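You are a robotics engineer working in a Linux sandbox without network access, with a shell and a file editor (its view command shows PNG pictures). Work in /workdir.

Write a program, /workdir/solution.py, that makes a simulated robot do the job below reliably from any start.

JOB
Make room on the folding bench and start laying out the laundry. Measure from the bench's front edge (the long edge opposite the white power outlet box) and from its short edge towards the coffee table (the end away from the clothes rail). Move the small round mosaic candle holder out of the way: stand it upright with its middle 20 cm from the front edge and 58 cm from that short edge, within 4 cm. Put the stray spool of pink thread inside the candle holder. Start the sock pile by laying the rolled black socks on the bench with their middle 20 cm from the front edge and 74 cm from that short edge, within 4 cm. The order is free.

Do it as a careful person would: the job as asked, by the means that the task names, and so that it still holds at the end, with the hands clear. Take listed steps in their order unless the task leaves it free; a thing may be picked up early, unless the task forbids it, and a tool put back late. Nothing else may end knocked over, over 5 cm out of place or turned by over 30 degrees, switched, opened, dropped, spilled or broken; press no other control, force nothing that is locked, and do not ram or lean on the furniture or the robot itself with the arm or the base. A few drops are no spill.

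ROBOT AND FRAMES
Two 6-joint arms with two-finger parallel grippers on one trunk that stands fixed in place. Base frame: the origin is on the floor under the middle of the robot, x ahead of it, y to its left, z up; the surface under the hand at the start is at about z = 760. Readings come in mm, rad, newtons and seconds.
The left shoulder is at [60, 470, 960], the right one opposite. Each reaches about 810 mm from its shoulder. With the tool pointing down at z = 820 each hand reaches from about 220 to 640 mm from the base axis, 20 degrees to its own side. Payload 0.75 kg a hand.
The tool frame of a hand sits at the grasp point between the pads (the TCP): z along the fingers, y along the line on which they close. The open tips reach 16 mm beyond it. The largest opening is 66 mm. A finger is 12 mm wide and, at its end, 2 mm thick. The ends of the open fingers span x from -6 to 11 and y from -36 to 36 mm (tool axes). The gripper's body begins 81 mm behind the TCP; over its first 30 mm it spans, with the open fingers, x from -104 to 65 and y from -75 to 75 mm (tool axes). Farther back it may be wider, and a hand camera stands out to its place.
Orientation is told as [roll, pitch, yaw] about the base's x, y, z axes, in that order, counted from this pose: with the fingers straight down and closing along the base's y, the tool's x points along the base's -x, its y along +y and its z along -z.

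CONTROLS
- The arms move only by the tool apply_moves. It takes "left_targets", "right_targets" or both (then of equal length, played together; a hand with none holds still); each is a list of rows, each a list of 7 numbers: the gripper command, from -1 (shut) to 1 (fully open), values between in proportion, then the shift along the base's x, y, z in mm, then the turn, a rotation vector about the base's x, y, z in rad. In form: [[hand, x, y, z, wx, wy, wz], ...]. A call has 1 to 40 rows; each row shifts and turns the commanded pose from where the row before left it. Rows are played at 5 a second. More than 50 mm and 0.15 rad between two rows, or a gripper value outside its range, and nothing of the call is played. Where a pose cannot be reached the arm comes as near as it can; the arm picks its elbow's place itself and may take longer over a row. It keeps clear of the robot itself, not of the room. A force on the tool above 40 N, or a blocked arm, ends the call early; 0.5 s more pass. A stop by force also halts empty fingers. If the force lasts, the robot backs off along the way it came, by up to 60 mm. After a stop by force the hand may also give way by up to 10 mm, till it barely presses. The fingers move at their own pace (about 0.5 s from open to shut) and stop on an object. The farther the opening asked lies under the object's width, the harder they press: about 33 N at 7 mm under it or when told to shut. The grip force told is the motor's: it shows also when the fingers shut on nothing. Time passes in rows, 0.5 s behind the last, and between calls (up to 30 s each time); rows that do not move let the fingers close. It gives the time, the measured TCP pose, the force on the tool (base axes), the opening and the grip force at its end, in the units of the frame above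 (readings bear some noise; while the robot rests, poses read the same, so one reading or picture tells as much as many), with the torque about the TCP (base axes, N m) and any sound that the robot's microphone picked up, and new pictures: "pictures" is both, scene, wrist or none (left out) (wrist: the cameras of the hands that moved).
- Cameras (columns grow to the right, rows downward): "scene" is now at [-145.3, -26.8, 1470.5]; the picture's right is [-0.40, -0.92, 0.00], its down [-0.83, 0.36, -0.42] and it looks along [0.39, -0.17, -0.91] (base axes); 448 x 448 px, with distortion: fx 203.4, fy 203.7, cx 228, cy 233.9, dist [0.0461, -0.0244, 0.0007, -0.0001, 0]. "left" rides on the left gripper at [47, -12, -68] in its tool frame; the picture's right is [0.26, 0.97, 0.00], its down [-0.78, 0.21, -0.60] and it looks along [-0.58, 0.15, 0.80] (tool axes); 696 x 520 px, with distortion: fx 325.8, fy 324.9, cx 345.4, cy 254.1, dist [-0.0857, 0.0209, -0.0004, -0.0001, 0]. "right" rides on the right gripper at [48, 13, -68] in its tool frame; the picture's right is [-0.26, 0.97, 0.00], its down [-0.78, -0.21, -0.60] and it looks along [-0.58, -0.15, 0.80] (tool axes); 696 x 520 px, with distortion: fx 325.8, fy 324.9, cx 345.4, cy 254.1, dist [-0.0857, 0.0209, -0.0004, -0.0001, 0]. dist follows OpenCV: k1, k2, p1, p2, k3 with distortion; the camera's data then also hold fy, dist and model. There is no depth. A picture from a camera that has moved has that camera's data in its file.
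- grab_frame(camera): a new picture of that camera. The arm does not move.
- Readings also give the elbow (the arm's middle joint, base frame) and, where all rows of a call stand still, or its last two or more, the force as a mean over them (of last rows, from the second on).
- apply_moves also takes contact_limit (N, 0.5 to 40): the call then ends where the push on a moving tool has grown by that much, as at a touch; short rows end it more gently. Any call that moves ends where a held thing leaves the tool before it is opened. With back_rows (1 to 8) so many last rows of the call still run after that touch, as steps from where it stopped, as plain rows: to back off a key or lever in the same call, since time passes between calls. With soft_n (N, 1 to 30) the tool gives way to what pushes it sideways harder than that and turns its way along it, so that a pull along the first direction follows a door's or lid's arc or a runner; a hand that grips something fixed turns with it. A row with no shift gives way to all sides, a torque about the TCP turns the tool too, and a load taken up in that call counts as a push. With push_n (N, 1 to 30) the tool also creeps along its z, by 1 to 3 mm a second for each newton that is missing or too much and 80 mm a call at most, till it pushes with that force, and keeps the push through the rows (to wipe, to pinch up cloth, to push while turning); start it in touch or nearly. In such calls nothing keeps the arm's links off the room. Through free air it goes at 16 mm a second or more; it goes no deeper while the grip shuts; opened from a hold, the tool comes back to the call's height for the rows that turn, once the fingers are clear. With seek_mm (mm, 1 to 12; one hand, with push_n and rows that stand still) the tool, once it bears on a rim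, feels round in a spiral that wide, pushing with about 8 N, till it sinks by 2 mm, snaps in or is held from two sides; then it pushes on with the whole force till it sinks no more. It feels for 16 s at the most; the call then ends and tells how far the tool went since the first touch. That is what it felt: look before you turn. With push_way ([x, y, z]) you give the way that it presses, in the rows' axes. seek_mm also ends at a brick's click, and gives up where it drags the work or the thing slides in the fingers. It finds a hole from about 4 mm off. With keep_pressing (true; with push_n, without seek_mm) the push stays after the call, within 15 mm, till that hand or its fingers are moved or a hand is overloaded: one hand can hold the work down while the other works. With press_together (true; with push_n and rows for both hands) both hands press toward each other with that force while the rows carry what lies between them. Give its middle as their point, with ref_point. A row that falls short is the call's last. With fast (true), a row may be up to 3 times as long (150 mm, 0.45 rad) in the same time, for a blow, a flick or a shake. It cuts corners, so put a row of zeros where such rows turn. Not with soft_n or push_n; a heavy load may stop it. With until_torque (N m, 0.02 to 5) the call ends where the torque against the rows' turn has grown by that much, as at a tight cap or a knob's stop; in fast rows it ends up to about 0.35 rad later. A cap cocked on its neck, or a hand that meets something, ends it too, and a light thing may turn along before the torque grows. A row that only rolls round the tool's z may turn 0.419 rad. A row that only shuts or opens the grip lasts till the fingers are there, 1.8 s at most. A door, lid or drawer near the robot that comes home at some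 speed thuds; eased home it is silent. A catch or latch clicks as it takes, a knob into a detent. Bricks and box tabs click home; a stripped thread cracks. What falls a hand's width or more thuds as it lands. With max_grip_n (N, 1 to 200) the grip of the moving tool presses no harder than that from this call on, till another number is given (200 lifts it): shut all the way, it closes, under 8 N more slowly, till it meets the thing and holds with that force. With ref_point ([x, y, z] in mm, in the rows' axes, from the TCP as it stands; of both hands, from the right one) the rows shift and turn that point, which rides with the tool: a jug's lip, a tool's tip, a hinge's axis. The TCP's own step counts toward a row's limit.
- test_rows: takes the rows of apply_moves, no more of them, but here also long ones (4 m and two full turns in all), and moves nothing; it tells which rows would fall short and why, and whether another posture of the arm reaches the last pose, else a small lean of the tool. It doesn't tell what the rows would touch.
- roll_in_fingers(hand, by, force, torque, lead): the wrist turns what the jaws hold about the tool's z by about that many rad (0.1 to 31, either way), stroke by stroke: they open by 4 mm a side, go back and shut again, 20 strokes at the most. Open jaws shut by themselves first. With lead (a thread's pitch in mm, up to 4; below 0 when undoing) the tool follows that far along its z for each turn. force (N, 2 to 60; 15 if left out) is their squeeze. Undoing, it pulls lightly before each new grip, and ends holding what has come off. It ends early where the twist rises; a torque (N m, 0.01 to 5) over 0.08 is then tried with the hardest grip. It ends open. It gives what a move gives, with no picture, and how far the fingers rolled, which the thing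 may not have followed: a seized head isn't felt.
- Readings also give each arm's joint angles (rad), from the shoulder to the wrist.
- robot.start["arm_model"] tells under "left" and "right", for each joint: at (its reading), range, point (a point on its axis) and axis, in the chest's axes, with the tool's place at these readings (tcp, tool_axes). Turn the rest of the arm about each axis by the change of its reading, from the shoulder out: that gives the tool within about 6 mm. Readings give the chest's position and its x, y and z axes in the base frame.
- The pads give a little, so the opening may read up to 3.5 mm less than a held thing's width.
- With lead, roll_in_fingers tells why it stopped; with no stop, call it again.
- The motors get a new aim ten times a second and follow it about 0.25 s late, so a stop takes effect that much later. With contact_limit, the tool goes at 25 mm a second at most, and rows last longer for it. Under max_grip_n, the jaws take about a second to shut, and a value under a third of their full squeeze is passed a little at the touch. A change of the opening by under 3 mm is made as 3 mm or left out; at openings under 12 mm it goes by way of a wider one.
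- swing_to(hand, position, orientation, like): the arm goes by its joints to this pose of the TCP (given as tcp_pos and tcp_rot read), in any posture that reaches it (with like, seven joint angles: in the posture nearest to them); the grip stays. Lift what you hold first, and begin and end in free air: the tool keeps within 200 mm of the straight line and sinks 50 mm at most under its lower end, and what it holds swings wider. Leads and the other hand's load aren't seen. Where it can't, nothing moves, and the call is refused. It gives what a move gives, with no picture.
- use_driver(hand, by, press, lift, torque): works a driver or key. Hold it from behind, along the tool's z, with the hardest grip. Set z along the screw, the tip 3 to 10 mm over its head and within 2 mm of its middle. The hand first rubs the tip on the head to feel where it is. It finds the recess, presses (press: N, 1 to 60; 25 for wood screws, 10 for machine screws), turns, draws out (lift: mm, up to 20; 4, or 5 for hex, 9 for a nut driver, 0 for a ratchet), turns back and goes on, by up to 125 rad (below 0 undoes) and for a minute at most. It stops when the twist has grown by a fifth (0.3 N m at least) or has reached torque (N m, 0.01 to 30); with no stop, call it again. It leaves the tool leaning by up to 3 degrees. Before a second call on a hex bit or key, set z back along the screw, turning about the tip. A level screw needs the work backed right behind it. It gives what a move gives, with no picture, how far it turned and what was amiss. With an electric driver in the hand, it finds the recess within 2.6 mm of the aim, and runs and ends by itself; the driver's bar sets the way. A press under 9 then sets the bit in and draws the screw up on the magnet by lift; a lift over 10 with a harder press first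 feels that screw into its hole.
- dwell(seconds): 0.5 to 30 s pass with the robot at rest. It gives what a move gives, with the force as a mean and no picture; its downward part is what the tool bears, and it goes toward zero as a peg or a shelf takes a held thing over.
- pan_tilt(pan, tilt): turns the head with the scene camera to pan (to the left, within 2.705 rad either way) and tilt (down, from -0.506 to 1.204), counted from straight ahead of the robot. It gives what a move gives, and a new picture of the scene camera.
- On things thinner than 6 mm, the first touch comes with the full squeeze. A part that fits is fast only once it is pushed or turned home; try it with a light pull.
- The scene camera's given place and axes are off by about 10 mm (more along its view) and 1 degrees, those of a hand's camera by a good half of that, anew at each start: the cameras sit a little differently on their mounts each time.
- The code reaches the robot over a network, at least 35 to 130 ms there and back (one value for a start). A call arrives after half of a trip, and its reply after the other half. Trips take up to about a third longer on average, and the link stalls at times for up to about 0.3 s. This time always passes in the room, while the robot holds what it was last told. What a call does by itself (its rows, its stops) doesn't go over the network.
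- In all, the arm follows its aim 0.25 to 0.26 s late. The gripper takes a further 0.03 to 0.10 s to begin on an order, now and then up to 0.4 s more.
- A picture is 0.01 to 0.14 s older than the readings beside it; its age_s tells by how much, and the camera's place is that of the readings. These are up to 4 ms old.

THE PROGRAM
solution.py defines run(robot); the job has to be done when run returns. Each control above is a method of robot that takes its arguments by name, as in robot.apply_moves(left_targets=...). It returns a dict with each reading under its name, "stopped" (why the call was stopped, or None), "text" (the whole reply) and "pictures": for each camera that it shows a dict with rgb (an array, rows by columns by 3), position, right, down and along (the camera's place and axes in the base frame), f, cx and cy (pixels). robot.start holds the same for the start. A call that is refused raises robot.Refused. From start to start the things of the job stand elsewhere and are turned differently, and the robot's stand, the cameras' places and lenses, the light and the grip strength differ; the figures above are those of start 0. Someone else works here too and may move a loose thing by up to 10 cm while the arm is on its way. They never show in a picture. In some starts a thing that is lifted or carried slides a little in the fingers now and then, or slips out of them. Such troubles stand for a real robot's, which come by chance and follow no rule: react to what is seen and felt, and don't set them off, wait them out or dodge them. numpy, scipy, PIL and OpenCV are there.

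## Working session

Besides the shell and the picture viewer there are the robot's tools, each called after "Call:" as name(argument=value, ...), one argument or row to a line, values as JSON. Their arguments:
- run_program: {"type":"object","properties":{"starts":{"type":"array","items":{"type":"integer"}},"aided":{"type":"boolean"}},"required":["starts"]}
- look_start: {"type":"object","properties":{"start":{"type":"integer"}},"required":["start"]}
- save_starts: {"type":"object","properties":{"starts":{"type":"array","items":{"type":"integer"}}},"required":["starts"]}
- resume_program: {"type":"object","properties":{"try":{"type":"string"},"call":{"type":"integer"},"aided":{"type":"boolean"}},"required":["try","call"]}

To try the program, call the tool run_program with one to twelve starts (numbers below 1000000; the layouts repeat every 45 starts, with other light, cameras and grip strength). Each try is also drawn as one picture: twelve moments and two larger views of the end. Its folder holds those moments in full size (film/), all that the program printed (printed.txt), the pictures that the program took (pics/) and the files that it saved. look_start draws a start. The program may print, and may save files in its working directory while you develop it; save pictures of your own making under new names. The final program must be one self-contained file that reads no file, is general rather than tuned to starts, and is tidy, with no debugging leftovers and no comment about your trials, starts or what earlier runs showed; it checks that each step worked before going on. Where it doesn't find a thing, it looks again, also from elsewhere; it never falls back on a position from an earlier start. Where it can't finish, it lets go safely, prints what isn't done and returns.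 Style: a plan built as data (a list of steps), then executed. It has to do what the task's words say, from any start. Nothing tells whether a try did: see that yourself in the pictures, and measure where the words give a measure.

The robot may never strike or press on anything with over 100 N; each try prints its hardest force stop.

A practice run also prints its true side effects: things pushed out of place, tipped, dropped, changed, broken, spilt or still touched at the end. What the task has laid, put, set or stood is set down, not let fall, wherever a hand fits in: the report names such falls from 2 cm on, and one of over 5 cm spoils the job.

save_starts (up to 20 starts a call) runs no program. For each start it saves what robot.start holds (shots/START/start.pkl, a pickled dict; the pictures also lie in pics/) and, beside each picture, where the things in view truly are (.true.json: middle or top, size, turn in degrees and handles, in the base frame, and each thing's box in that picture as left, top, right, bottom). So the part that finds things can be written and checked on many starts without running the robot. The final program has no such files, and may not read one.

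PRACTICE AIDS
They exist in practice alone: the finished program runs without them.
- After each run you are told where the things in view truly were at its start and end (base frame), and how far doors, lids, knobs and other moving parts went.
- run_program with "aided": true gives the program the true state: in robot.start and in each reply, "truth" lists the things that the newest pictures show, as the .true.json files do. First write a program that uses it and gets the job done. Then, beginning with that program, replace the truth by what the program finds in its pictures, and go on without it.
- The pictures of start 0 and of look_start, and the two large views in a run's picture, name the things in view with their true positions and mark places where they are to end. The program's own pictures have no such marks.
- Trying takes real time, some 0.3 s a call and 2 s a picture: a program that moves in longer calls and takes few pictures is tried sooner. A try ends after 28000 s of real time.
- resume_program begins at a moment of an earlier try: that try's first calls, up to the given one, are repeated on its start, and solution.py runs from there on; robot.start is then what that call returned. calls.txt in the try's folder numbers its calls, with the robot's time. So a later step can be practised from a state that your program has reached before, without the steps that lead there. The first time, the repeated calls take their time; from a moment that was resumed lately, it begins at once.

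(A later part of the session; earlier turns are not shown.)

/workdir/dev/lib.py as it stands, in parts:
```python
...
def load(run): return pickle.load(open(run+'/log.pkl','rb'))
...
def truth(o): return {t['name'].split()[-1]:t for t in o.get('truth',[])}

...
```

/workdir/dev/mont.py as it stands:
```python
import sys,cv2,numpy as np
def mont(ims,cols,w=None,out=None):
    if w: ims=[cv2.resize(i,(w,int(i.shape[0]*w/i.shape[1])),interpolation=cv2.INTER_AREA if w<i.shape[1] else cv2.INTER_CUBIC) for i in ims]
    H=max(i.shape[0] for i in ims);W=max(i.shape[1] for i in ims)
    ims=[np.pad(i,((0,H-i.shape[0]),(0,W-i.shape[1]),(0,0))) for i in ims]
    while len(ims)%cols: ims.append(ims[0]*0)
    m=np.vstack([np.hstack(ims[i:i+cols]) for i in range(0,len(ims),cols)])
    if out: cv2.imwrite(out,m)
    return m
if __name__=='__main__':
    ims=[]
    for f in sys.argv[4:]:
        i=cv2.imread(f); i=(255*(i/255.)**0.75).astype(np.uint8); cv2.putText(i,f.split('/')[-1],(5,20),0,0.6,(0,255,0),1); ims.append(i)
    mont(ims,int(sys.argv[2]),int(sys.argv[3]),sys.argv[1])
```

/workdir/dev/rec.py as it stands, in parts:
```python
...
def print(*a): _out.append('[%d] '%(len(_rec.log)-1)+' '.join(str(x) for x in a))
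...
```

```bash
cd /workdir && cat -n src/60_work.py
```

```text
     1	class Worker:
     2	    """Does the steps of the plan with the right hand, and keeps track of where things were last seen."""
     3	
     4	    HEAD_VIEWS = np.array([(-1.3, 1.2), (-1.3, 0.6), (-0.8, 0.9), (-0.1, 0.7), (-0.3, 1.2)])
     5	    BARE_SPOTS = [(700, 120), (600, 150), (800, 100), (500, 150)]
     6	    PARKING_SPOT = (780, 180)
     7	    SEARCH_SPOTS = [(800, 150), (930, 150), (680, 150), (850, 270), (850, 40), (560, 200), (700, 300), (1030, 200),
     8	                    (540, 340)]
     9	
    10	    def __init__(self, robot):
    11	        self.robot = robot
    12	        self.arm, self.idle_arm = Arm(robot, "right"), Arm(robot, "left")
    13	        self.bench = self.eye = self.view = self.held = self.grip_pose = None
    14	        self.head_pictures = []
    15	        self.camera_seated = False
    16	        self.places, self.axes = {}, {}
    17	
    18	    # Moving about
    19	
    20	    def bearing(self, place):
    21	        return heading_of(place - self.arm.shoulder)
    22	
    23	    def easiest(self, options, poses, cost, others=None):
    24	        """Of several ways to do something, the one whose poses strain the arm least and keep off other things."""
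    25	        strains = [cost(*option) + sum(self.arm.strain(*pose) + crowding(pose, others or {}) for pose in poses(*option))
    26	                   for option in options]
    27	        print("easiest", np.array(options[int(np.argmin(strains))]), round(min(strains), 1))  #DBG
    28	        if min(strains) > 40:
    29	            raise Trouble("a place is out of reach")
    30	        return options[int(np.argmin(strains))]
    31	
    32	    def hover(self, place, height, swing=0.0):
    33	        """Brings the hand's camera to where it sees a place well."""
    34	        heading = self.bearing(place)
    35	
    36	        def poses(back, lean):
    37	            axes = tool_axes(heading, lean) @ turn(-swing * UP)
    38	            return [(np.r_[place[:2], BENCH_Z + height] - back * level(heading), axes)]
    39	
    40	        options = [((height - 60) * np.tan(lean + ahead), lean)
    41	                   for lean in np.arange(0, 1.0, 0.15) for ahead in (0, 0.2)]
    42	        best = self.easiest(options, poses, lambda back, lean: lean + back / 100)
    43	        self.rise()
    44	        self.arm.move(*poses(*best)[0], OPEN, step=40)
    45	
    46	    def rise(self):
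    47	        """Draws the hand back along its fingers till it is over everything on the bench."""
    48	        place, axes = self.arm.pose()
    49	        if place[2] < BENCH_Z + 110:
    50	            self.arm.shift(-axes[:, 2] * min((BENCH_Z + 125 - place[2]) / -axes[2, 2], 130), 12)
    51	
    52	    def clear_hands(self):
    53	        self.rise()
    54	        self.arm.move(np.array([300.0, -300.0, 1080.0]), tool_axes(0.5), OPEN, step=40)
    55	        if self.idle_arm.pose()[0][1] < 400:
    56	            self.idle_arm.move(np.array([330.0, 450.0, 1060.0]), tool_axes(0), step=40)
    57	
    58	    def hands_are_clear(self):
    59	        return self.arm.pose()[0][2] > 1060 and self.idle_arm.pose()[0][1] > 400
    60	
    61	    # Looking
    62	
    63	    def measure_bench(self):
    64	        """Looks over the bench with the head camera, from slightly other angles each time."""
    65	        for pan, tilt in self.HEAD_VIEWS - 0.02 * len(self.head_pictures):
    66	            self.head_pictures.append(self.robot.pan_tilt(pan=float(pan), tilt=float(tilt))["pictures"]["scene"])
    67	        self.bench = find_bench(self.head_pictures)
    68	
    69	    def bench_is_measured(self):
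    70	        return self.bench is not None
    71	
    72	    def seat_camera(self):
    73	        """Finds how the hand's camera sits, by the fingers as they show against the wood."""
    74	        self.eye, pictures = Eye(self.arm, self.bench), []
    75	        for spot in self.BARE_SPOTS:
    76	            self.hover(self.bench.point(*spot), 170)
    77	            pictures.append(self.eye.picture())
    78	            if self.eye.find_mount(pictures):
    79	                self.camera_seated = True
    80	                self.look(picture=pictures[-1])
    81	                return
    82	
    83	    def camera_is_seated(self):
    84	        return self.camera_seated
    85	
    86	    def look(self, sought=None, picture=None):
    87	        """Notes the things that the hand's camera shows, and tells whether the sought one, even fallen, is there."""
    88	        picture = picture or self.eye.picture()
    89	        self.eye.note_edge(self.eye.view(picture))
    90	        view = self.eye.view(picture)
    91	        near = view.drop(view.position + view.rays([view.lens[0, 2], 150])[0], BENCH_Z + 40)
    92	        area = near, min(1.2 * np.linalg.norm(near - view.position), 320), self.bench
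    93	        seen = set()
    94	        for name in RINGS:
    95	            top = name != self.held and find_top(view, name, *area)
    96	            found = None
    97	            if top and not self.is_in_holder(name, top[0]):
    98	                centre, scale, share = top
    99	                sight = (centre - view.position) @ view.axes / scale
   100	                found = self.eye.note_top(name, sight) if share > 0.7 else centre, UP
   101	                view = self.eye.view(picture)
   102	            elif name == sought:
   103	                found = FALLEN[name](view, *area)
   104	            if found and not self.is_in_holder(name, found[0]):
   105	                self.places[name], self.axes[name] = found
   106	                seen.add(name)
   107	        found = self.held != SOCKS and find_socks(view, *area)
   108	        if found and not self.is_in_holder(SOCKS, found[0]):
   109	            self.places[SOCKS], self.axes[SOCKS] = found
   110	            seen.add(SOCKS)
   111	        self.view = view
   112	        print("seen", *[(n, self.places[n].round(), err(n, self.places[n]), *([self.axes[n]] if n != SOCKS and self.axes[n][2] < 1 else [])) for n in seen])  #DBG
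   113	        return sought in seen
   114	
   115	    def is_in_holder(self, name, place):
   116	        return name != HOLDER and self.is_near(HOLDER, place, 40)
   117	
   118	    def is_upright(self, name):
   119	        return self.axes[name][2] == 1
   120	
   121	    def is_near(self, name, place, distance):
   122	        return name in self.places and apart(self.places[name], place) < distance
   123	
   124	    def others(self, name):
   125	        return {other: place for other, place in self.places.items() if other != name}
   126	
   127	    def survey(self):
   128	        """Looks over the bench till each of the things has been seen."""
   129	        for spot in self.SEARCH_SPOTS:
   130	            self.hover(self.bench.point(*spot), 210)
   131	            self.look()
   132	            if self.all_are_seen():
   133	                return
   134	
   135	    def all_are_seen(self):
   136	        return len(self.places) == len(HANDLING)
   137	
   138	    def find(self, name):
   139	        """Looks for a thing where it was last seen and then all over, and ends hovering over it."""
   140	        def is_there():
   141	            self.hover(self.places[name], 150)
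   142	            return self.look(name)
   143	
   144	        spots = [self.places[name]] if name in self.places else []
   145	        if spots and is_there():
   146	            return self.places[name]
   147	        for spot in spots + [self.bench.point(*spot) for spot in self.SEARCH_SPOTS]:
   148	            self.hover(spot, 210)
   149	            if self.look(name) and is_there():
   150	                return self.places[name]
   151	        raise Trouble(f"the {name} cannot be found")
   152	
   153	    # Handling
   154	
   155	    def pick(self, name, grip, stages):
   156	        """Closes in on a thing along the fingers, with a look at each stage, and grips it."""
   157	        for back, opening in stages:
   158	            aim, axis = self.places[name], self.axes[name]
   159	            place, axes = grip(aim)
   160	            self.arm.move(place - back * axes[:, 2], axes, opening, step=25)
   161	            if not (self.look(name) and self.is_near(name, aim, 6 + back / 5) and abs(axis @ self.axes[name]) > 0.9):
   162	                raise Trouble(f"the {name} is no longer where it was")
   163	        place, axes = grip(self.places[name])
   164	        self.arm.move(place, axes, step=9, touching=True)
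   165	        snap(self, "at grip")  #DBG
   166	        if np.linalg.norm(self.arm.pose()[0] - place) > 9:
   167	            raise Trouble(f"the fingers do not get round the {name}")
   168	        self.arm.jaws(0, rows=5, max_grip_n=HANDLING[name].squeeze)
   169	        self.held, self.grip_pose = name, self.arm.pose()
   170	        self.check_grip()
   171	
   172	    def check_grip(self):
   173	        if self.arm.width < HANDLING[self.held].least_width:
   174	            raise Trouble(f"the {self.held} is not in the fingers")
   175	
   176	    def carry(self, pose, end, angles=np.arange(-2.0, 2.1, 0.25)):
   177	        """Takes the held thing low over the bench; gives the hand's pose that would set it down."""
   178	        start = self.places[self.held]
   179	        end = np.r_[end[:2], start[2]]
   180	        via, lift = route(self.held, start, end, self.others(self.held))
   181	        part = apart(start, via) / (apart(start, via) + apart(via, end) + 1e-6)
   182	        legs = [(via + lift * UP, part), (end + lift * UP, 1), (end, 1)]
   183	
   184	        def poses(angle):
   185	            return [carried(pose, start, point, share * angle) for point, share in legs]
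   186	
   187	        angle, = self.easiest(np.c_[angles], poses, lambda angle: 0.3 * angle ** 2,
   188	                              self.others(self.held))
   189	        print("route", via, lift)  #DBG
   190	        self.arm.move(pose[0] + lift * UP, self.arm.pose()[1], step=12)
   191	        snap(self, "lifted")  #DBG
   192	        self.check_grip()
   193	        for waypoint in poses(angle)[:-1]:
   194	            self.arm.move(*waypoint, step=24)
   195	            self.check_grip()
   196	        snap(self, "carried")  #DBG
   197	        self.places[self.held] = end
   198	        return poses(angle)[-1]
   199	
   200	    def set_down(self, place, axes):
   201	        """Lowers the held thing till it rests, lets go and backs off, flatter than slanted fingers point."""
   202	        self.arm.lower(place, axes, np.arange(14.0, -2 if self.held == SOCKS else -16, -3))
   203	        snap(self, "down")  #DBG
   204	        name, self.held = self.held, None
   205	        self.arm.jaws(HANDLING[name].release_width, max_grip_n=200)
   206	        snap(self, "open")  #DBG
   207	        self.arm.shift(-20 * unit(axes[:, 2] * [1, 1, 0.55]), 4)
   208	        snap(self, "backed")  #DBG
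   209	        self.rise()
   210	
   211	    def let_go(self):
   212	        """After a mishap: sets down what is still held, and gets the hand out from among the things."""
   213	        if self.held:
   214	            snap(self, "mishap")  #DBG
   215	            place, axes = self.arm.pose()
   216	            lift = (place - self.grip_pose[0]) * UP
   217	            holding = self.arm.width >= HANDLING[self.held].least_width
   218	            if holding and lift[2] > CARRY_HEIGHT + 15:
   219	                place, axes = self.grip_pose[0] + lift, self.grip_pose[1]
   220	                self.arm.move(place, axes, step=24)
   221	            self.places[self.held] = np.r_[place[:2], self.places[self.held][2]]
   222	            if holding:
   223	                self.set_down(place - lift, axes)
   224	            self.held = None
   225	        self.rise()
   226	
   227	    # The job
   228	
   229	    def is_at(self, name, *spot):
   230	        """Whether a thing is seen, upright, well within the tolerance of its spot on the bench."""
   231	        goal = self.bench.point(*spot)
   232	        return self.is_near(name, goal, 60) and apart(self.find(name), goal) < 25 and (
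   233	            name == SOCKS or self.is_upright(name))
   234	
   235	    def stand_holder(self, name, *spot):
   236	        mouth = self.find(name)
   237	        if not self.is_upright(name):
   238	            self.right_holder()
   239	            return
   240	        goal = free_spot(name, self.bench.point(*spot), 12, self.others(name))
   241	        options = [(self.bearing(mouth) + swing, side, slant) for swing in np.arange(-2.0, 2.1, 0.25)
   242	                   for side in (-1, 1) for slant in np.arange(0.58, 1.0, 0.06)]
   243	        azimuth, side, slant = self.easiest(options, lambda *way: [wall_grip(mouth, *way)],
   244	                                            lambda *way: 90 * (way[2] - 0.58) ** 2)
   245	        self.pick(name, lambda top: wall_grip(top, azimuth, side, slant), [(65, 40), (36, 26 - 16 * slant)])
   246	        hanging = self.arm.pose()[0], wall_grip(mouth, azimuth, side, RELEASE_SLANT)[1]
   247	        self.set_down(*self.carry(hanging, goal))
   248	
   249	    def right_holder(self):
   250	        """Looks round the tipped holder for its mouth, and rolls it back onto its foot with the shut fingers."""
   251	        for ahead, swing in ((0, 0), (50, -1.7), (50, 1.7), (-50, 0)):
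   252	            ball = self.places[HOLDER]
   253	            self.hover(ball + ahead * level(self.bearing(ball)), 150, swing)
   254	            if self.look(HOLDER) and self.axes[HOLDER] @ unit(self.view.position - ball) > 0.42:
   255	                break
   256	        else:
   257	            del self.places[HOLDER]
   258	            raise Trouble("the mouth of the tipped candle holder does not show")
   259	        if self.axes[HOLDER][2] > 0.85:
   260	            return
   261	        path, heading = hook_path(self.places[HOLDER], self.axes[HOLDER]), self.bearing(ball)
   262	
   263	        def poses(lean):
   264	            return [tip_grip(point, heading, lean, 12) for point in path]
   265	
   266	        first, *rest = poses(*self.easiest(np.arange(-0.4, 0.9, 0.1)[:, None], poses, lambda lean: 40 * lean ** 2))
   267	        self.arm.move(*first, 0)
   268	        for pose in rest:
   269	            self.arm.move(*pose, step=6, touching=True)
   270	            snap(self, "hook")  #DBG
   271	        self.places[HOLDER] = path[-1]
   272	
   273	    def stand_spool(self):
   274	        """Takes the lying spool by its waist with slanted fingers, swings it upright and stands it on bare wood."""
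   275	        middle, along, others = self.places[SPOOL], heading_of(self.axes[SPOOL]), self.others(SPOOL)
   276	        spot = free_spot(HOLDER, self.bench.point(*self.PARKING_SPOT), 60, others) + HEIGHT[SPOOL] / 2 * UP
   277	
   278	        def poses(heading, lean, swing):
   279	            return [tip_grip(middle, heading, lean, 7), tip_grip(spot + CARRY_HEIGHT * UP, heading + swing / 2, 0, 7),
   280	                    tip_grip(spot, heading + swing, lean - np.sign(lean) * np.pi / 2, 7)]
   281	
   282	        options = [(along + flip, lean, swing) for flip in (0, np.pi) for lean in (-0.75, -0.6, 0.6, 0.75)
   283	                   for swing in np.arange(-2.0, 2.1, 0.25)]
   284	        heading, lean, swing = self.easiest(options, poses, lambda _, lean, swing: swing ** 2 - 9 * abs(lean), others)
   285	        self.pick(SPOOL, lambda waist: tip_grip(waist, self.aligned(SPOOL, heading), lean, 7), [(100, OPEN), (45, 56)])
   286	        _, halfway, upright = poses(heading, lean, swing)
   287	        self.carry(tip_grip(self.places[SPOOL], heading, 0, 7), spot, [swing / 2])
   288	        self.arm.move(upright[0] + CARRY_HEIGHT * UP, upright[1])
   289	        self.set_down(*upright)
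   290	
   291	    def aligned(self, name, heading):
   292	        """The heading along a lying thing that is nearest to the given one."""
   293	        return heading_of(self.axes[name] * (self.axes[name] @ level(heading)))
   294	
   295	    def put_spool(self):
   296	        if not self.is_upright(HOLDER):
   297	            raise Trouble("the candle holder is not upright")
   298	        top, mouth = self.find(SPOOL), self.places[HOLDER]
   299	        if not self.is_upright(SPOOL):
   300	            self.stand_spool()
   301	            return
   302	        heading = self.bearing(top)
   303	        lean, = self.easiest(np.arange(0, 1.1, 0.1)[:, None],
   304	                             lambda lean: [tip_grip(place + 30 * UP, self.bearing(place), lean) for place in (top, mouth)],
   305	                             lambda lean: 10 * lean)
   306	        self.pick(SPOOL, lambda top: tip_grip(top - SPOOL_BITE * UP, heading, lean), [(50, 60), (20, 48)])
   307	        top, (place, axes) = self.places[SPOOL], self.arm.pose()
   308	        self.places[SPOOL] = top - axes[:, 1] * ((top - place) @ axes[:, 1])
   309	        print("in hand", (top - place) @ axes)  #DBG
   310	        mouth = self.places[HOLDER]
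   311	        place, axes = self.carry((place, axes), mouth + 85 * level(heading_of(top - mouth)))
   312	        hold = place - self.places[SPOOL]
   313	        above = HEIGHT[SPOOL] + 20
   314	        self.arm.move(np.r_[place[:2], (mouth + hold)[2] + above], axes, step=20)
   315	        self.arm.move(mouth + hold + above * axes[:, 2] / axes[2, 2] - 42 * axes[:, 1], axes, step=20)
   316	        if not (self.look(HOLDER) and self.is_upright(HOLDER) and self.is_near(HOLDER, mouth, 25)):
   317	            raise Trouble("the candle holder is no longer where it was")
   318	        self.check_grip()
   319	        level_with_rim = self.places[HOLDER] + hold
   320	        self.arm.move(level_with_rim + above * UP, axes, step=15)
   321	        snap(self, "over")  #DBG
   322	        tips_clear = SPOOL_BITE + 1.5 + 5 * np.sin(lean)
   323	        if self.arm.lower(level_with_rim, axes, [50, 41, 31, 19, tips_clear]) > tips_clear + 10:
   324	            self.arm.move(level_with_rim + above * UP, axes, step=8)
   325	            raise Trouble("the spool does not go into the candle holder")
   326	        snap(self, "in")  #DBG
   327	        for height in tips_clear + np.array([0, 5, 10]):
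   328	            self.arm.move(level_with_rim + height * UP, axes, touching=True)
   329	            self.arm.jaws(32)
   330	            self.arm.jaws(18)
   331	            if self.arm.width < 21:
   332	                break
   333	        self.held = None
   334	        del self.places[SPOOL]
   335	        snap(self, "released")  #DBG
   336	        self.rise()
   337	
   338	    def spool_is_in(self):
   339	        mouth = self.find(HOLDER)
   340	        return self.is_upright(HOLDER) and shows_spool(self.view, mouth)
   341	
   342	    def lay_socks(self, name, *spot):
   343	        middle = self.find(name)
   344	        goal = free_spot(name, self.bench.point(*spot), 12, self.others(name))
   345	
   346	        def grip(middle, heading, lean):
   347	            return tip_grip(middle - 15 * UP, self.aligned(name, heading), lean)
   348	
   349	        options = [(heading_of(flip * self.axes[name]), lean) for flip in (-1, 1) for lean in np.arange(-0.6, 0.7, 0.1)]
   350	        way = self.easiest(options, lambda *way: [grip(middle, *way)], lambda _, lean: 10 * lean ** 2, self.others(name))
   351	        self.pick(name, lambda middle: grip(middle, *way), [(100, OPEN), (60, OPEN)])
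   352	        self.set_down(*self.carry(self.arm.pose(), goal))
```

```bash
cd /workdir && grep -HE "While|done|STEP" runs/014_*/out.txt; cat dev/o.sh dev/pp.py dev/rec.py dev/build.sh dev/ed.py; ls runs/014_start30
```

```text
runs/014_start20/out.txt:[0] STEP take the hands away
runs/014_start20/out.txt:[2] STEP measure the bench
runs/014_start20/out.txt:[7] STEP calibrate the hand camera
runs/014_start20/out.txt:[9] STEP see all three things
runs/014_start20/out.txt:[11] STEP stand the candle holder in its place
runs/014_start20/out.txt:[42] STEP put the spool into the candle holder
runs/014_start20/out.txt:[74] STEP lay the socks in their place
runs/014_start20/out.txt:[100] STEP stand the candle holder in its place
runs/014_start20/out.txt:[151] STEP take the hands away
runs/014_start20/out.txt:[152] All done.
runs/014_start22/out.txt:[0] STEP take the hands away
runs/014_start22/out.txt:[2] STEP measure the bench
runs/014_start22/out.txt:[7] STEP calibrate the hand camera
runs/014_start22/out.txt:[9] STEP stand the candle holder in its place
runs/014_start22/out.txt:[41] STEP put the spool into the candle holder
runs/014_start22/out.txt:[73] STEP lay the socks in their place
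runs/014_start22/out.txt:[101] STEP lay the socks in their place
runs/014_start22/out.txt:[129] STEP stand the candle holder in its place
runs/014_start22/out.txt:[180] STEP take the hands away
runs/014_start22/out.txt:[181] All done.
runs/014_start23/out.txt:[0] STEP take the hands away
runs/014_start23/out.txt:[2] STEP measure the bench
runs/014_start23/out.txt:[7] STEP calibrate the hand camera
runs/014_start23/out.txt:[9] STEP stand the candle holder in its place
runs/014_start23/out.txt:[42] STEP put the spool into the candle holder
runs/014_start23/out.txt:[74] STEP lay the socks in their place
runs/014_start23/out.txt:[108] STEP take the hands away
runs/014_start23/out.txt:[109] All done.
runs/014_start30/out.txt:[0] STEP take the hands away
runs/014_start30/out.txt:[2] STEP measure the bench
runs/014_start30/out.txt:[7] STEP calibrate the hand camera
runs/014_start30/out.txt:[9] STEP see all three things
runs/014_start30/out.txt:[11] STEP stand the candle holder in its place
runs/014_start30/out.txt:[43] STEP put the spool into the candle holder
runs/014_start30/out.txt:[61] While trying to put the spool into the candle holder: stopped in row 5 (right hand): the held thing left the tool; the commanded pose is now the measured one
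runs/014_start30/out.txt:[64] STEP put the spool into the candle holder
runs/014_start30/out.txt:[86] While trying to put the spool into the candle holder: the thread spool cannot be found
runs/014_start30/out.txt:[88] STEP put the spool into the candle holder
runs/014_start30/out.txt:[110] While trying to put the spool into the candle holder: the thread spool cannot be found
runs/014_start30/out.txt:[112] STEP put the spool into the candle holder
runs/014_start30/out.txt:[134] While trying to put the spool into the candle holder: the thread spool cannot be found
runs/014_start30/out.txt:[136] STEP lay the socks in their place
runs/014_start30/out.txt:[168] STEP put the spool into the candle holder
runs/014_start30/out.txt:[190] While trying to put the spool into the candle holder: the thread spool cannot be found
runs/014_start30/out.txt:[192] STEP put the spool into the candle holder
runs/014_start30/out.txt:[214] While trying to put the spool into the candle holder: the thread spool cannot be found
runs/014_start30/out.txt:[216] STEP put the spool into the candle holder
runs/014_start30/out.txt:[238] While trying to put the spool into the candle holder: the thread spool cannot be found
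runs/014_start30/out.txt:[240] STEP put the spool into the candle holder
runs/014_start30/out.txt:[262] While trying to put the spool into the candle holder: the thread spool cannot be found
runs/014_start30/out.txt:[266] STEP take the hands away
runs/014_start30/out.txt:[267] Not done: put the spool into the candle holder
#!/bin/bash
# o.sh run lo hi [grep -v pattern]
awk -F'[][]' -v lo=$2 -v hi=$3 '$2>=lo && $2<=hi' /workdir/runs/$1/out.txt | grep -vE "${4:-zzzz}" | sed 's/  */ /g; s/\[ /[/g; s/\. / /g; s/\.\]/]/g; s/\.0,/,/g; s/\.0\]/]/g;s/ \]/]/g' | cut -c1-170
from lib import *
ims=[]
for arg in sys.argv[2:]:
    run,ids=arg.split(':');L=load(glob.glob(f'runs/{run}')[0])
    for i in map(int,ids.split(',')):
        for c,p in L[i][2]['pictures'].items():
            im=gam(p['rgb'],.65);cv2.putText(im,run[-2:]+':'+str(i),(5,510),0,1.3,(0,255,0),3);ims.append(im)
w=int(sys.argv[1]);mont(ims,min(len(ims),1600//w),w,'view/a.png')

import pickle
np.set_printoptions(precision=2,suppress=True,linewidth=200)
class Rec:
    def __init__(s,robot):
        s.r=robot; s.log=[('start',{},robot.start)]; s.start=robot.start; s.Refused=robot.Refused; s.last=robot.start
    def __getattr__(s,n):
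        f=getattr(s.r,n)
        def g(**k):
            o=f(**k); s.log.append((n,k,o)); s.last=o
            return o
        return g
    def save(s): pickle.dump(s.log,open('log.pkl','wb'))
import builtins
_out=[]
def print(*a): _out.append('[%d] '%(len(_rec.log)-1)+' '.join(str(x) for x in a))
_run=run
def run(robot):
    global _rec
    _rec=Rec(robot); _out.clear()
    try: _run(_rec)
    finally:
        _rec.save(); open('out.txt','w').write('\n'.join(_out).replace('np.float64','').replace('array','')+'\n')
def _tr(n):
    for _,_,o in reversed(_rec.log):
        for t in o.get('truth',[]):
            if t['name'].endswith(n): return t
def err(n,p):
    t=_tr(n)
    return None if t is None else (p[:2]-t['centre'][:2]).round()
def snap(w,tag):
    if 'truth' not in w.robot.start: return
    w.eye.picture();print('SNAP',tag,'w',w.arm.width,'tcp',w.arm.pose()[0].round(),*[(t['centre'],t.get('tilt')) for t in map(_tr,(HOLDER,SPOOL,SOCKS)) if t])
cd /workdir; cat src/*.py dev/rec.py > solution.py && python3 -c "import solution"
def edit(p,*pairs):
    p='/workdir/src/'+p;s=open(p).read()
    for a,b in pairs:
        if isinstance(a,tuple):
            i=s.index(a[0]);j=s.index(a[1],i) if a[1] else len(s);s=s[:i]+b+s[j:]
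        else:
            assert s.count(a)==1,(p,a,s.count(a));s=s.replace(a,b)
    open(p,'w').write(s)
calls.txt
film
film.png
log.pkl
out.txt
pics
printed.txt
solution.py
```

```bash
cd /workdir && bash dev/o.sh 014_start30 50 88; cat dev/lib.py
```

```text
[50] move [557 -139 812] [0.4 -0.5 -0.2] [0 0 0] q [0.59 0.83 1.14 0.03 0.86 -0.03] F [-10.3 -7.4 4.6] w 48.0
[51] SNAP at grip w 48.0 tcp [557 -139 812] ([317, -277, 794], 0) ([560, -132, 781], 0) ([304, -130, 781], None)
[52] in hand [1.67 0.06 10.46]
[52] easiest [0.75] 1.0
[52] route [471.79 -188.47 801] 28.0
[53] move [556 -139 839] [-2.7 -0.6 -0] [-0 0.01 0] q [0.59 0.78 1.13 0.02 0.92 -0.01] F [0.2 -0.6 -7.7] w 26.6
[54] SNAP lifted w 26.6 tcp [554 -140 839] ([317, -277, 794], 0) ([557, -132, 810], 0) ([304, -130, 781], None)
[55] move [471 -190 839] [-0.6 0.5 -5.2] [-0.01 -0 0.01] q [0.56 0.5 1.67 0.2 0.69 -0.55] F [14.5 9.9 -5] w 26.6
[56] move [386 -240 839] [0.3 -0.4 -3.2] [-0.01 -0 -0] q [0.51 0.27 2.05 0.38 0.63 -1.11] F [11.1 7.4 -6] w 26.6
[57] SNAP carried w 26.6 tcp [386 -241 836] ([317, -277, 794], 0) ([388, -233, 802], 0) ([304, -130, 781], None)
[58] move [386 -240 899] [-2.3 -0.5 0.6] [-0 -0 -0] q [0.51 0.13 1.99 0.32 0.82 -1.02] F [1.3 0.7 -10.1] w 26.6
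[59] move [349 -311 899] [1.4 -0.9 -2.9] [0 0 0] q [0.35 -0.03 2.22 0.37 0.8 -1.23] F [8.4 4.3 -5.6] w 26.6
[60] note candle holder 2 [(11.0), (12.9)] [-0 0.06 0.06 -1.68 0.86 1.28] [315.36 -279.54 825.69]
[60] seen ('candle holder', ([316., -281., 828]), ([-1., -4]))
[61] While trying to put the spool into the candle holder: stopped in row 5 (right hand): the held thing left the tool; the commanded pose is now the measured one
[62] SNAP mishap w 0.0 tcp [315 -283 899] ([317, -277, 794], 0) ([188, -490, 774], 90) ([304, -130, 781], None)
[62] easiest [0 0] 0.0
[63] move [316 -281 910] [-1 0.4 -2] [0.01 0.01 -0] q [0.63 -0.01 2.11 0.05 1.02 -0.04] F [-7.5 -6.9 -2.1] w 65.9
[64] note candle holder 2 [(12.9), (13.0)] [-0 0.05 0.09 -1.7 0.85 1.28] [314.08 -281.68 828.46]
[64] seen ('candle holder', ([314., -282., 828]), ([-3., -5]))
[64] STEP put the spool into the candle holder
[64] easiest [0 0] 0.0
[65] move [315 -283 910] [0.6 -0.6 0.6] [-0 -0 -0] q [0.63 -0.01 2.1 0.03 1.03 -0.02] F [2.2 0.6 -10] w 65.9
[66] note candle holder 2 [(13.1), (13.1)] [-0 0.04 0.1 -1.7 0.84 1.28] [314.21 -281.56 828.57]
[66] seen ('candle holder', ([314., -281., 828]), ([-3., -4]))
[66] easiest [0 0] 0.0
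[67] move [315 -283 970] [-2 -1.1 -0.1] [0 -0.01 -0] q [0.64 -0.1 2 0.03 1.23 -0.02] F [1.5 0 -8.4] w 65.9
[68] note candle holder 2 [(13.1), (13.1)] [-0 0.05 0.09 -1.7 0.86 1.28] [314.45 -281.54 828.03]
[68] seen ('candle holder', ([314., -282., 828]), ([-3., -5]))
[68] easiest [22.67 0.15] 0.4
[69] move [415 -106 970] [2.5 0.9 6] [0 -0 -0] q [0.8 0.44 1.23 0.03 1.3 -0.02] F [-13.1 -12.6 -4.4] w 65.9
[70] seen
[70] easiest [114.03 0.45] 1.6
[71] move [443 -79 970] [-1.5 -0.4 5.6] [-0 -0 0] q [0.8 0.38 1.4 0.03 0.9 -0.02] F [14.9 14.3 1.9] w 65.9
[72] edge 16 12.5 [0.99 0.05 0.09 -1.69 0.85 1.28]
[72] seen
[72] easiest [0 0] 0.0
[73] move [347 -174 970] [0.7 0.2 -6.9] [0 0 0.01] q [0.78 0.22 1.61 0.04 1.3 -0.03] F [11.3 11.5 0.3] w 65.9
[74] seen ('rolled socks', ([298., -136., 783]), ([-6., -6]))
[74] easiest [46.4 0.3] 0.9
[75] move [513 -165 970] [-1.7 -0.3 4.9] [-0 0 -0] q [0.58 0.47 1.22 0.03 1.14 -0.02] F [-15.2 -9 -2.1] w 65.9
[76] seen
[76] easiest [46.4 0.3] 0.9
[77] move [363 -15 970] [-0.4 -1.6 -0.9] [0 0 -0] q [0.96 0.47 1.24 0.04 1.12 -0.03] F [-10 -15.4 -5.1] w 65.9
[78] edge 37 -1.0 [0.96 0.03 0.1 -1.68 0.85 1.29]
[78] seen
[78] easiest [0 0] 0.0
[79] move [297 -295 970] [1.7 4.5 -9.8] [-0.01 0 0] q [0.63 -0.13 2.06 0.02 1.2 -0.01] F [9.8 8.7 -0.6] w 65.9
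[80] note candle holder 2 [(13.7), (14.1)] [0.97 0.06 0.04 -1.69 0.92 1.29] [312.29 -275.93 825.09]
[80] seen ('candle holder', ([312., -276., 828]), ([-5., 1]))
[80] easiest [0 0] 0.0
[81] move [467 -266 970] [0.7 -0.7 3.8] [-0 0 -0] q [0.45 0.35 1.37 0.03 1.4 -0.02] F [-15.8 -6.9 -3.7] w 65.9
[82] seen
[82] easiest [154.45 0.6] 2.2
[83] move [514 -65 970] [-0.3 -1.4 9.4] [0.01 -0.01 0] q [0.71 0.5 1.23 0.03 0.78 -0.03] F [-5.8 -6.1 1.9] w 65.9
[84] edge 16 2.0 [1.02 0.06 0.05 -1.69 0.91 1.3]
[84] seen
[84] easiest [0 0] 0.0
[85] move [382 -408 970] [0.5 1.4 -11.2] [0 0.01 -0] q [0.18 -0.04 1.96 0.03 1.21 -0.02] F [13.4 2.2 -0.5] w 65.9
[86] seen
[86] While trying to put the spool into the candle holder: the thread spool cannot be found
[86] easiest [0 0] 0.0
[87] move [312 -276 910] [-0.9 -1.6 -3.2] [-0 0.01 -0.01] q [0.64 -0 2.11 0.03 1.02 -0.02] F [1.2 -0.1 6.2] w 65.9
[88] note candle holder 2 [(14.2), (14.5)] [1.03 0.06 0.05 -1.71 0.91 1.3] [310.66 -277.78 828.23]
[88] seen ('candle holder', ([311., -278., 828]), ([-6., -1]))
[88] STEP put the spool into the candle holder
[88] easiest [0 0] 0.0
import glob,sys,pickle
sys.path.insert(0,'/workdir/dev')
from mont import mont
for _f in sorted(glob.glob('/workdir/src/*.py')): exec(compile(open(_f).read(),_f,'exec'))
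np.set_printoptions(precision=2,suppress=True,linewidth=200)
def gam(i,g=0.6): return np.ascontiguousarray((255*(np.clip(i,0,255)/255.)**g).astype(np.uint8)[...,::-1])
def load(run): return pickle.load(open(run+'/log.pkl','rb'))
class Fake:
    def __init__(s,st): s.start=st
def truth(o): return {t['name'].split()[-1]:t for t in o.get('truth',[])}

def scat(x,y,c,xr,yr,W=340,H=260):
    im=np.full((H,W,3),255,np.uint8);X=lambda v:int((v-xr[0])/(xr[1]-xr[0])*W);Y=lambda v:int(H-(v-yr[0])/(yr[1]-yr[0])*H)
    for v in np.linspace(*yr,11): cv2.line(im,(0,Y(v)),(W,Y(v)),(210,210,210));cv2.putText(im,'%g'%v,(0,Y(v)),0,.35,(0,0,0))
    for v in np.linspace(*xr,7): cv2.line(im,(X(v),0),(X(v),H),(210,210,210));cv2.putText(im,'%g'%v,(X(v),H-3),0,.35,(0,0,0))
    for a,b,k in zip(x,y,cv2.applyColorMap((np.clip(c,0,1)*255).astype(np.uint8),cv2.COLORMAP_JET).reshape(-1,3)): cv2.circle(im,(X(a),Y(b)),3,k.tolist(),-1)
    cv2.rectangle(im,(0,0),(W-1,H-1),0);return im
```

```bash
cd /workdir && python3 dev/pp.py 400 014_start30:62,64,66,68,70,72,74,76,78,80,82,84
```

```text
(no output)
```

View /workdir/view/a.png

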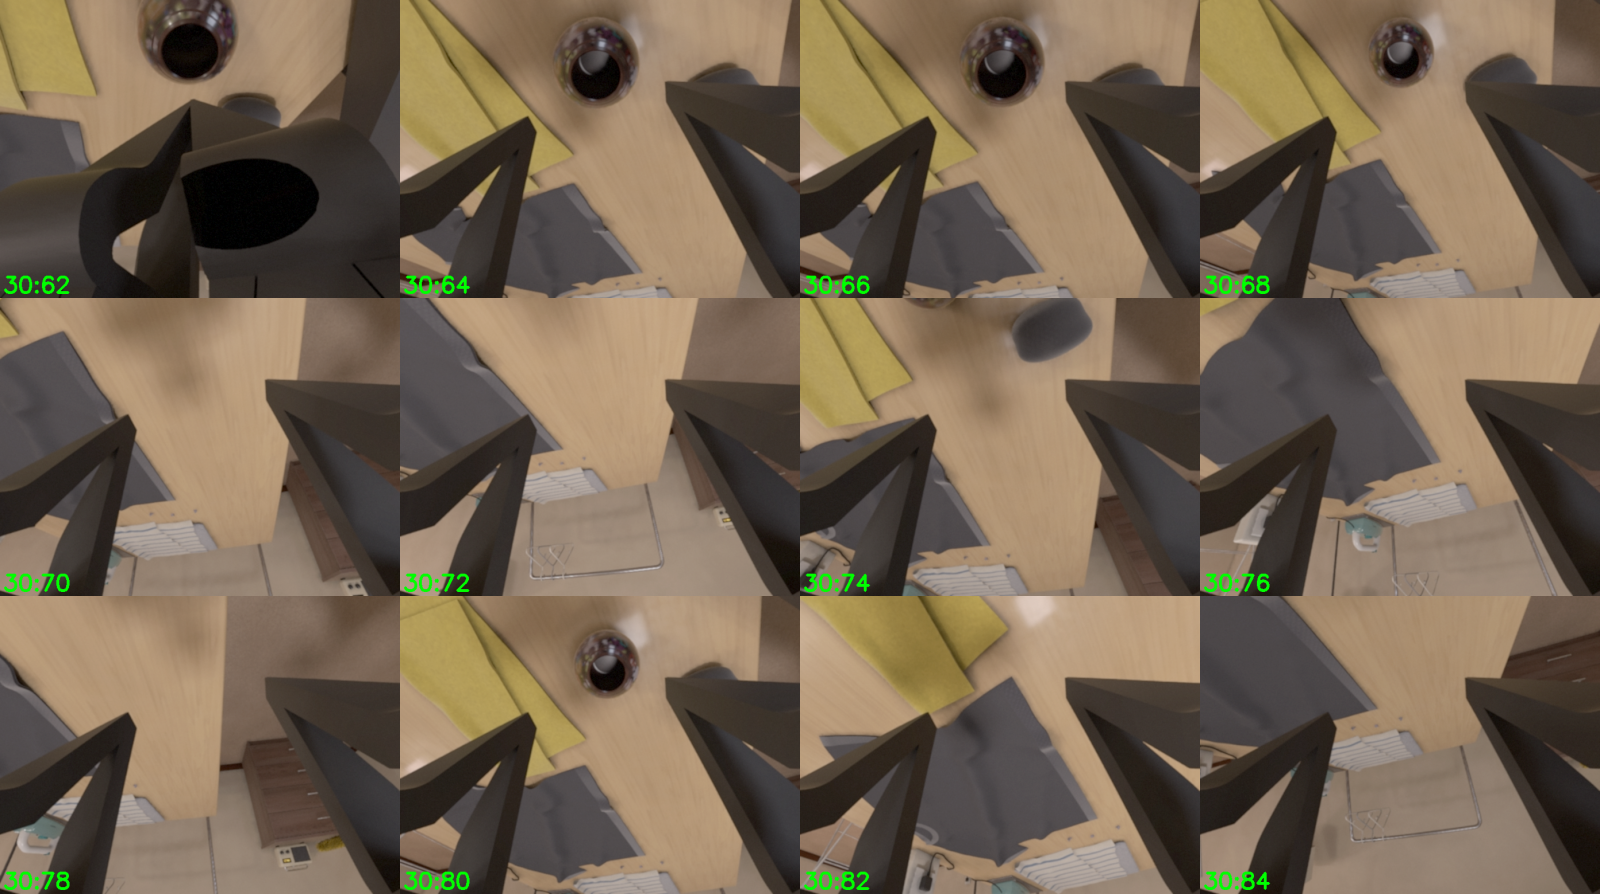

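View /workdir/runs/014_start30/film.png

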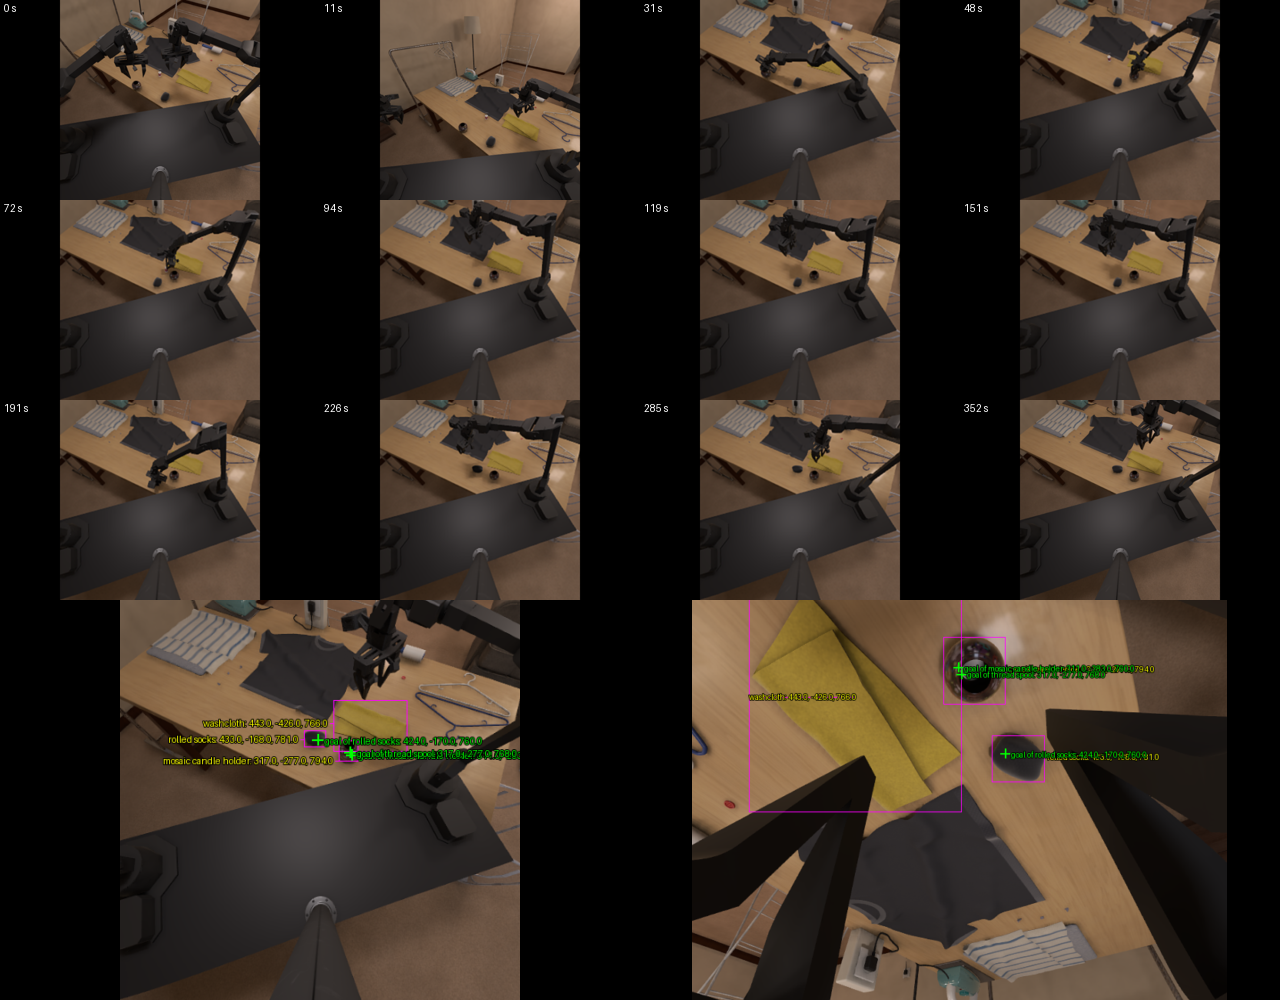

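```bash
cd /workdir && python3 dev/pp.py 530 014_start30:3,4,5,6,7; cat > dev/t40.py <<'E'
from lib import *
L=load('runs/014_start30')
for i,(n,k,o) in enumerate(L):
    t=truth(o)
    if 'spool' in t and i>58: print(i,t['spool'])
print(L[61][2]['text'])
print([ (t['name'],t.get('centre',t.get('top'))) for t in L[3][2]['truth']])
E
python3 dev/t40.py | cut -c1-900 | head -30; grep bench runs/014_start30/out.txt
```

```text
59 {'name': 'thread spool', 'centre': [353.0, -305.0, 862.0], 'size': [28.0, 28.0, 43.0], 'yaw': -58.0, 'tilt': 0, 'foot_top_z': [840.0, 883.0]}
60 {'name': 'thread spool', 'centre': [353.0, -305.0, 862.0], 'size': [28.0, 28.0, 43.0], 'yaw': -58.0, 'tilt': 0, 'foot_top_z': [840.0, 883.0]}
61 {'name': 'thread spool', 'centre': [188.0, -490.0, 774.0], 'size': [28.0, 28.0, 43.0], 'yaw': 1.0, 'tilt': 90, 'foot_top_z': [754.0, 794.0]}
62 {'name': 'thread spool', 'centre': [188.0, -490.0, 774.0], 'size': [28.0, 28.0, 43.0], 'yaw': 1.0, 'tilt': 90, 'foot_top_z': [754.0, 794.0]}
63 {'name': 'thread spool', 'centre': [188.0, -490.0, 774.0], 'size': [28.0, 28.0, 43.0], 'yaw': 0.0, 'tilt': 90, 'foot_top_z': [754.0, 794.0]}
64 {'name': 'thread spool', 'centre': [188.0, -490.0, 774.0], 'size': [28.0, 28.0, 43.0], 'yaw': 0.0, 'tilt': 90, 'foot_top_z': [754.0, 794.0]}
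65 {'name': 'thread spool', 'centre': [188.0, -490.0, 774.0], 'size': [28.0, 28.0, 43.0], 'yaw': 0.0, 'tilt': 90, 'foot_top_z': [754.0, 794.0]}
66 {'name': 'thread spool', 'centre': [188.0, -490.0, 774.0], 'size': [28.0, 28.0, 43.0], 'yaw': 0.0, 'tilt': 90, 'foot_top_z': [754.0, 794.0]}
67 {'name': 'thread spool', 'centre': [188.0, -490.0, 774.0], 'size': [28.0, 28.0, 43.0], 'yaw': 0.0, 'tilt': 90, 'foot_top_z': [754.0, 794.0]}
68 {'name': 'thread spool', 'centre': [188.0, -490.0, 774.0], 'size': [28.0, 28.0, 43.0], 'yaw': 0.0, 'tilt': 90, 'foot_top_z': [754.0, 794.0]}
69 {'name': 'thread spool', 'centre': [188.0, -490.0, 774.0], 'size': [28.0, 28.0, 43.0], 'yaw': 0.0, 'tilt': 90, 'foot_top_z': [754.0, 794.0]}
70 {'name': 'thread spool', 'centre': [188.0, -490.0, 774.0], 'size': [28.0, 28.0, 43.0], 'yaw': 0.0, 'tilt': 90, 'foot_top_z': [754.0, 794.0]}
71 {'name': 'thread spool', 'centre': [188.0, -490.0, 774.0], 'size': [28.0, 28.0, 43.0], 'yaw': 0.0, 'tilt': 90, 'foot_top_z': [754.0, 794.0]}
72 {'name': 'thread spool', 'centre': [188.0, -490.0, 774.0], 'size': [28.0, 28.0, 43.0], 'yaw': 0.0, 'tilt': 90, 'foot_top_z': [754.0, 794.0]}
73 {'name': 'thread spool', 'centre': [188.0, -490.0, 774.0], 'size': [28.0, 28.0, 43.0], 'yaw': 0.0, 'tilt': 90, 'foot_top_z': [754.0, 794.0]}
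74 {'name': 'thread spool', 'centre': [188.0, -490.0, 774.0], 'size': [28.0, 28.0, 43.0], 'yaw': 0.0, 'tilt': 90, 'foot_top_z': [754.0, 794.0]}
75 {'name': 'thread spool', 'centre': [188.0, -490.0, 774.0], 'size': [28.0, 28.0, 43.0], 'yaw': 0.0, 'tilt': 90, 'foot_top_z': [754.0, 794.0]}
76 {'name': 'thread spool', 'centre': [188.0, -490.0, 774.0], 'size': [28.0, 28.0, 43.0], 'yaw': 0.0, 'tilt': 90, 'foot_top_z': [754.0, 794.0]}
77 {'name': 'thread spool', 'centre': [188.0, -490.0, 774.0], 'size': [28.0, 28.0, 43.0], 'yaw': 0.0, 'tilt': 90, 'foot_top_z': [754.0, 794.0]}
78 {'name': 'thread spool', 'centre': [188.0, -490.0, 774.0], 'size': [28.0, 28.0, 43.0], 'yaw': 0.0, 'tilt': 90, 'foot_top_z': [754.0, 794.0]}
79 {'name': 'thread spool', 'centre': [188.0, -490.0, 774.0], 'size': [28.0, 28.0, 43.0], 'yaw': 0.0, 'tilt': 90, 'foot_top_z': [754.0, 794.0]}
80 {'name': 'thread spool', 'centre': [188.0, -490.0, 774.0], 'size': [28.0, 28.0, 43.0], 'yaw': 0.0, 'tilt': 90, 'foot_top_z': [754.0, 794.0]}
81 {'name': 'thread spool', 'centre': [188.0, -490.0, 774.0], 'size': [28.0, 28.0, 43.0], 'yaw': 0.0, 'tilt': 90, 'foot_top_z': [754.0, 794.0]}
82 {'name': 'thread spool', 'centre': [188.0, -490.0, 774.0], 'size': [28.0, 28.0, 43.0], 'yaw': 0.0, 'tilt': 90, 'foot_top_z': [754.0, 794.0]}
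83 {'name': 'thread spool', 'centre': [188.0, -490.0, 774.0], 'size': [28.0, 28.0, 43.0], 'yaw': 0.0, 'tilt': 90, 'foot_top_z': [754.0, 794.0]}
84 {'name': 'thread spool', 'centre': [188.0, -490.0, 774.0], 'size': [28.0, 28.0, 43.0], 'yaw': 0.0, 'tilt': 90, 'foot_top_z': [754.0, 794.0]}
85 {'name': 'thread spool', 'centre': [188.0, -490.0, 774.0], 'size': [28.0, 28.0, 43.0], 'yaw': 0.0, 'tilt': 90, 'foot_top_z': [754.0, 794.0]}
86 {'name': 'thread spool', 'centre': [188.0, -490.0, 774.0], 'size': [28.0, 28.0, 43.0], 'yaw': 0.0, 'tilt': 90, 'foot_top_z': [754.0, 794.0]}
87 {'name': 'thread spool', 'centre': [188.0, -490.0, 774.0], 'size': [28.0, 28.0, 43.0], 'yaw': 0.0, 'tilt': 90, 'foot_top_z': [754.0, 794.0]}
88 {'name': 'thread spool', 'centre': [188.0, -490.0, 774.0], 'size': [28.0, 28.0, 43.0], 'yaw': 0.0, 'tilt': 90, 'foot_top_z': [754.0, 794.0]}
[2] STEP measure the bench
[7] bench [   3.88   -1.87   -6.51    0.      0.01   -0.   -239.83 -549.92    0.79 1829.72  947.  ] 91 123 0.9523809523809523Traceback (most recent call last):
  File "/workdir/dev/t40.py", line 5, in <module>
    if 'spool' in t and i>58: print(i,t['spool'])
                              ~~~~~^^^^^^^^^^^^^^
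BrokenPipeError: [Errno 32] Broken pipe
```

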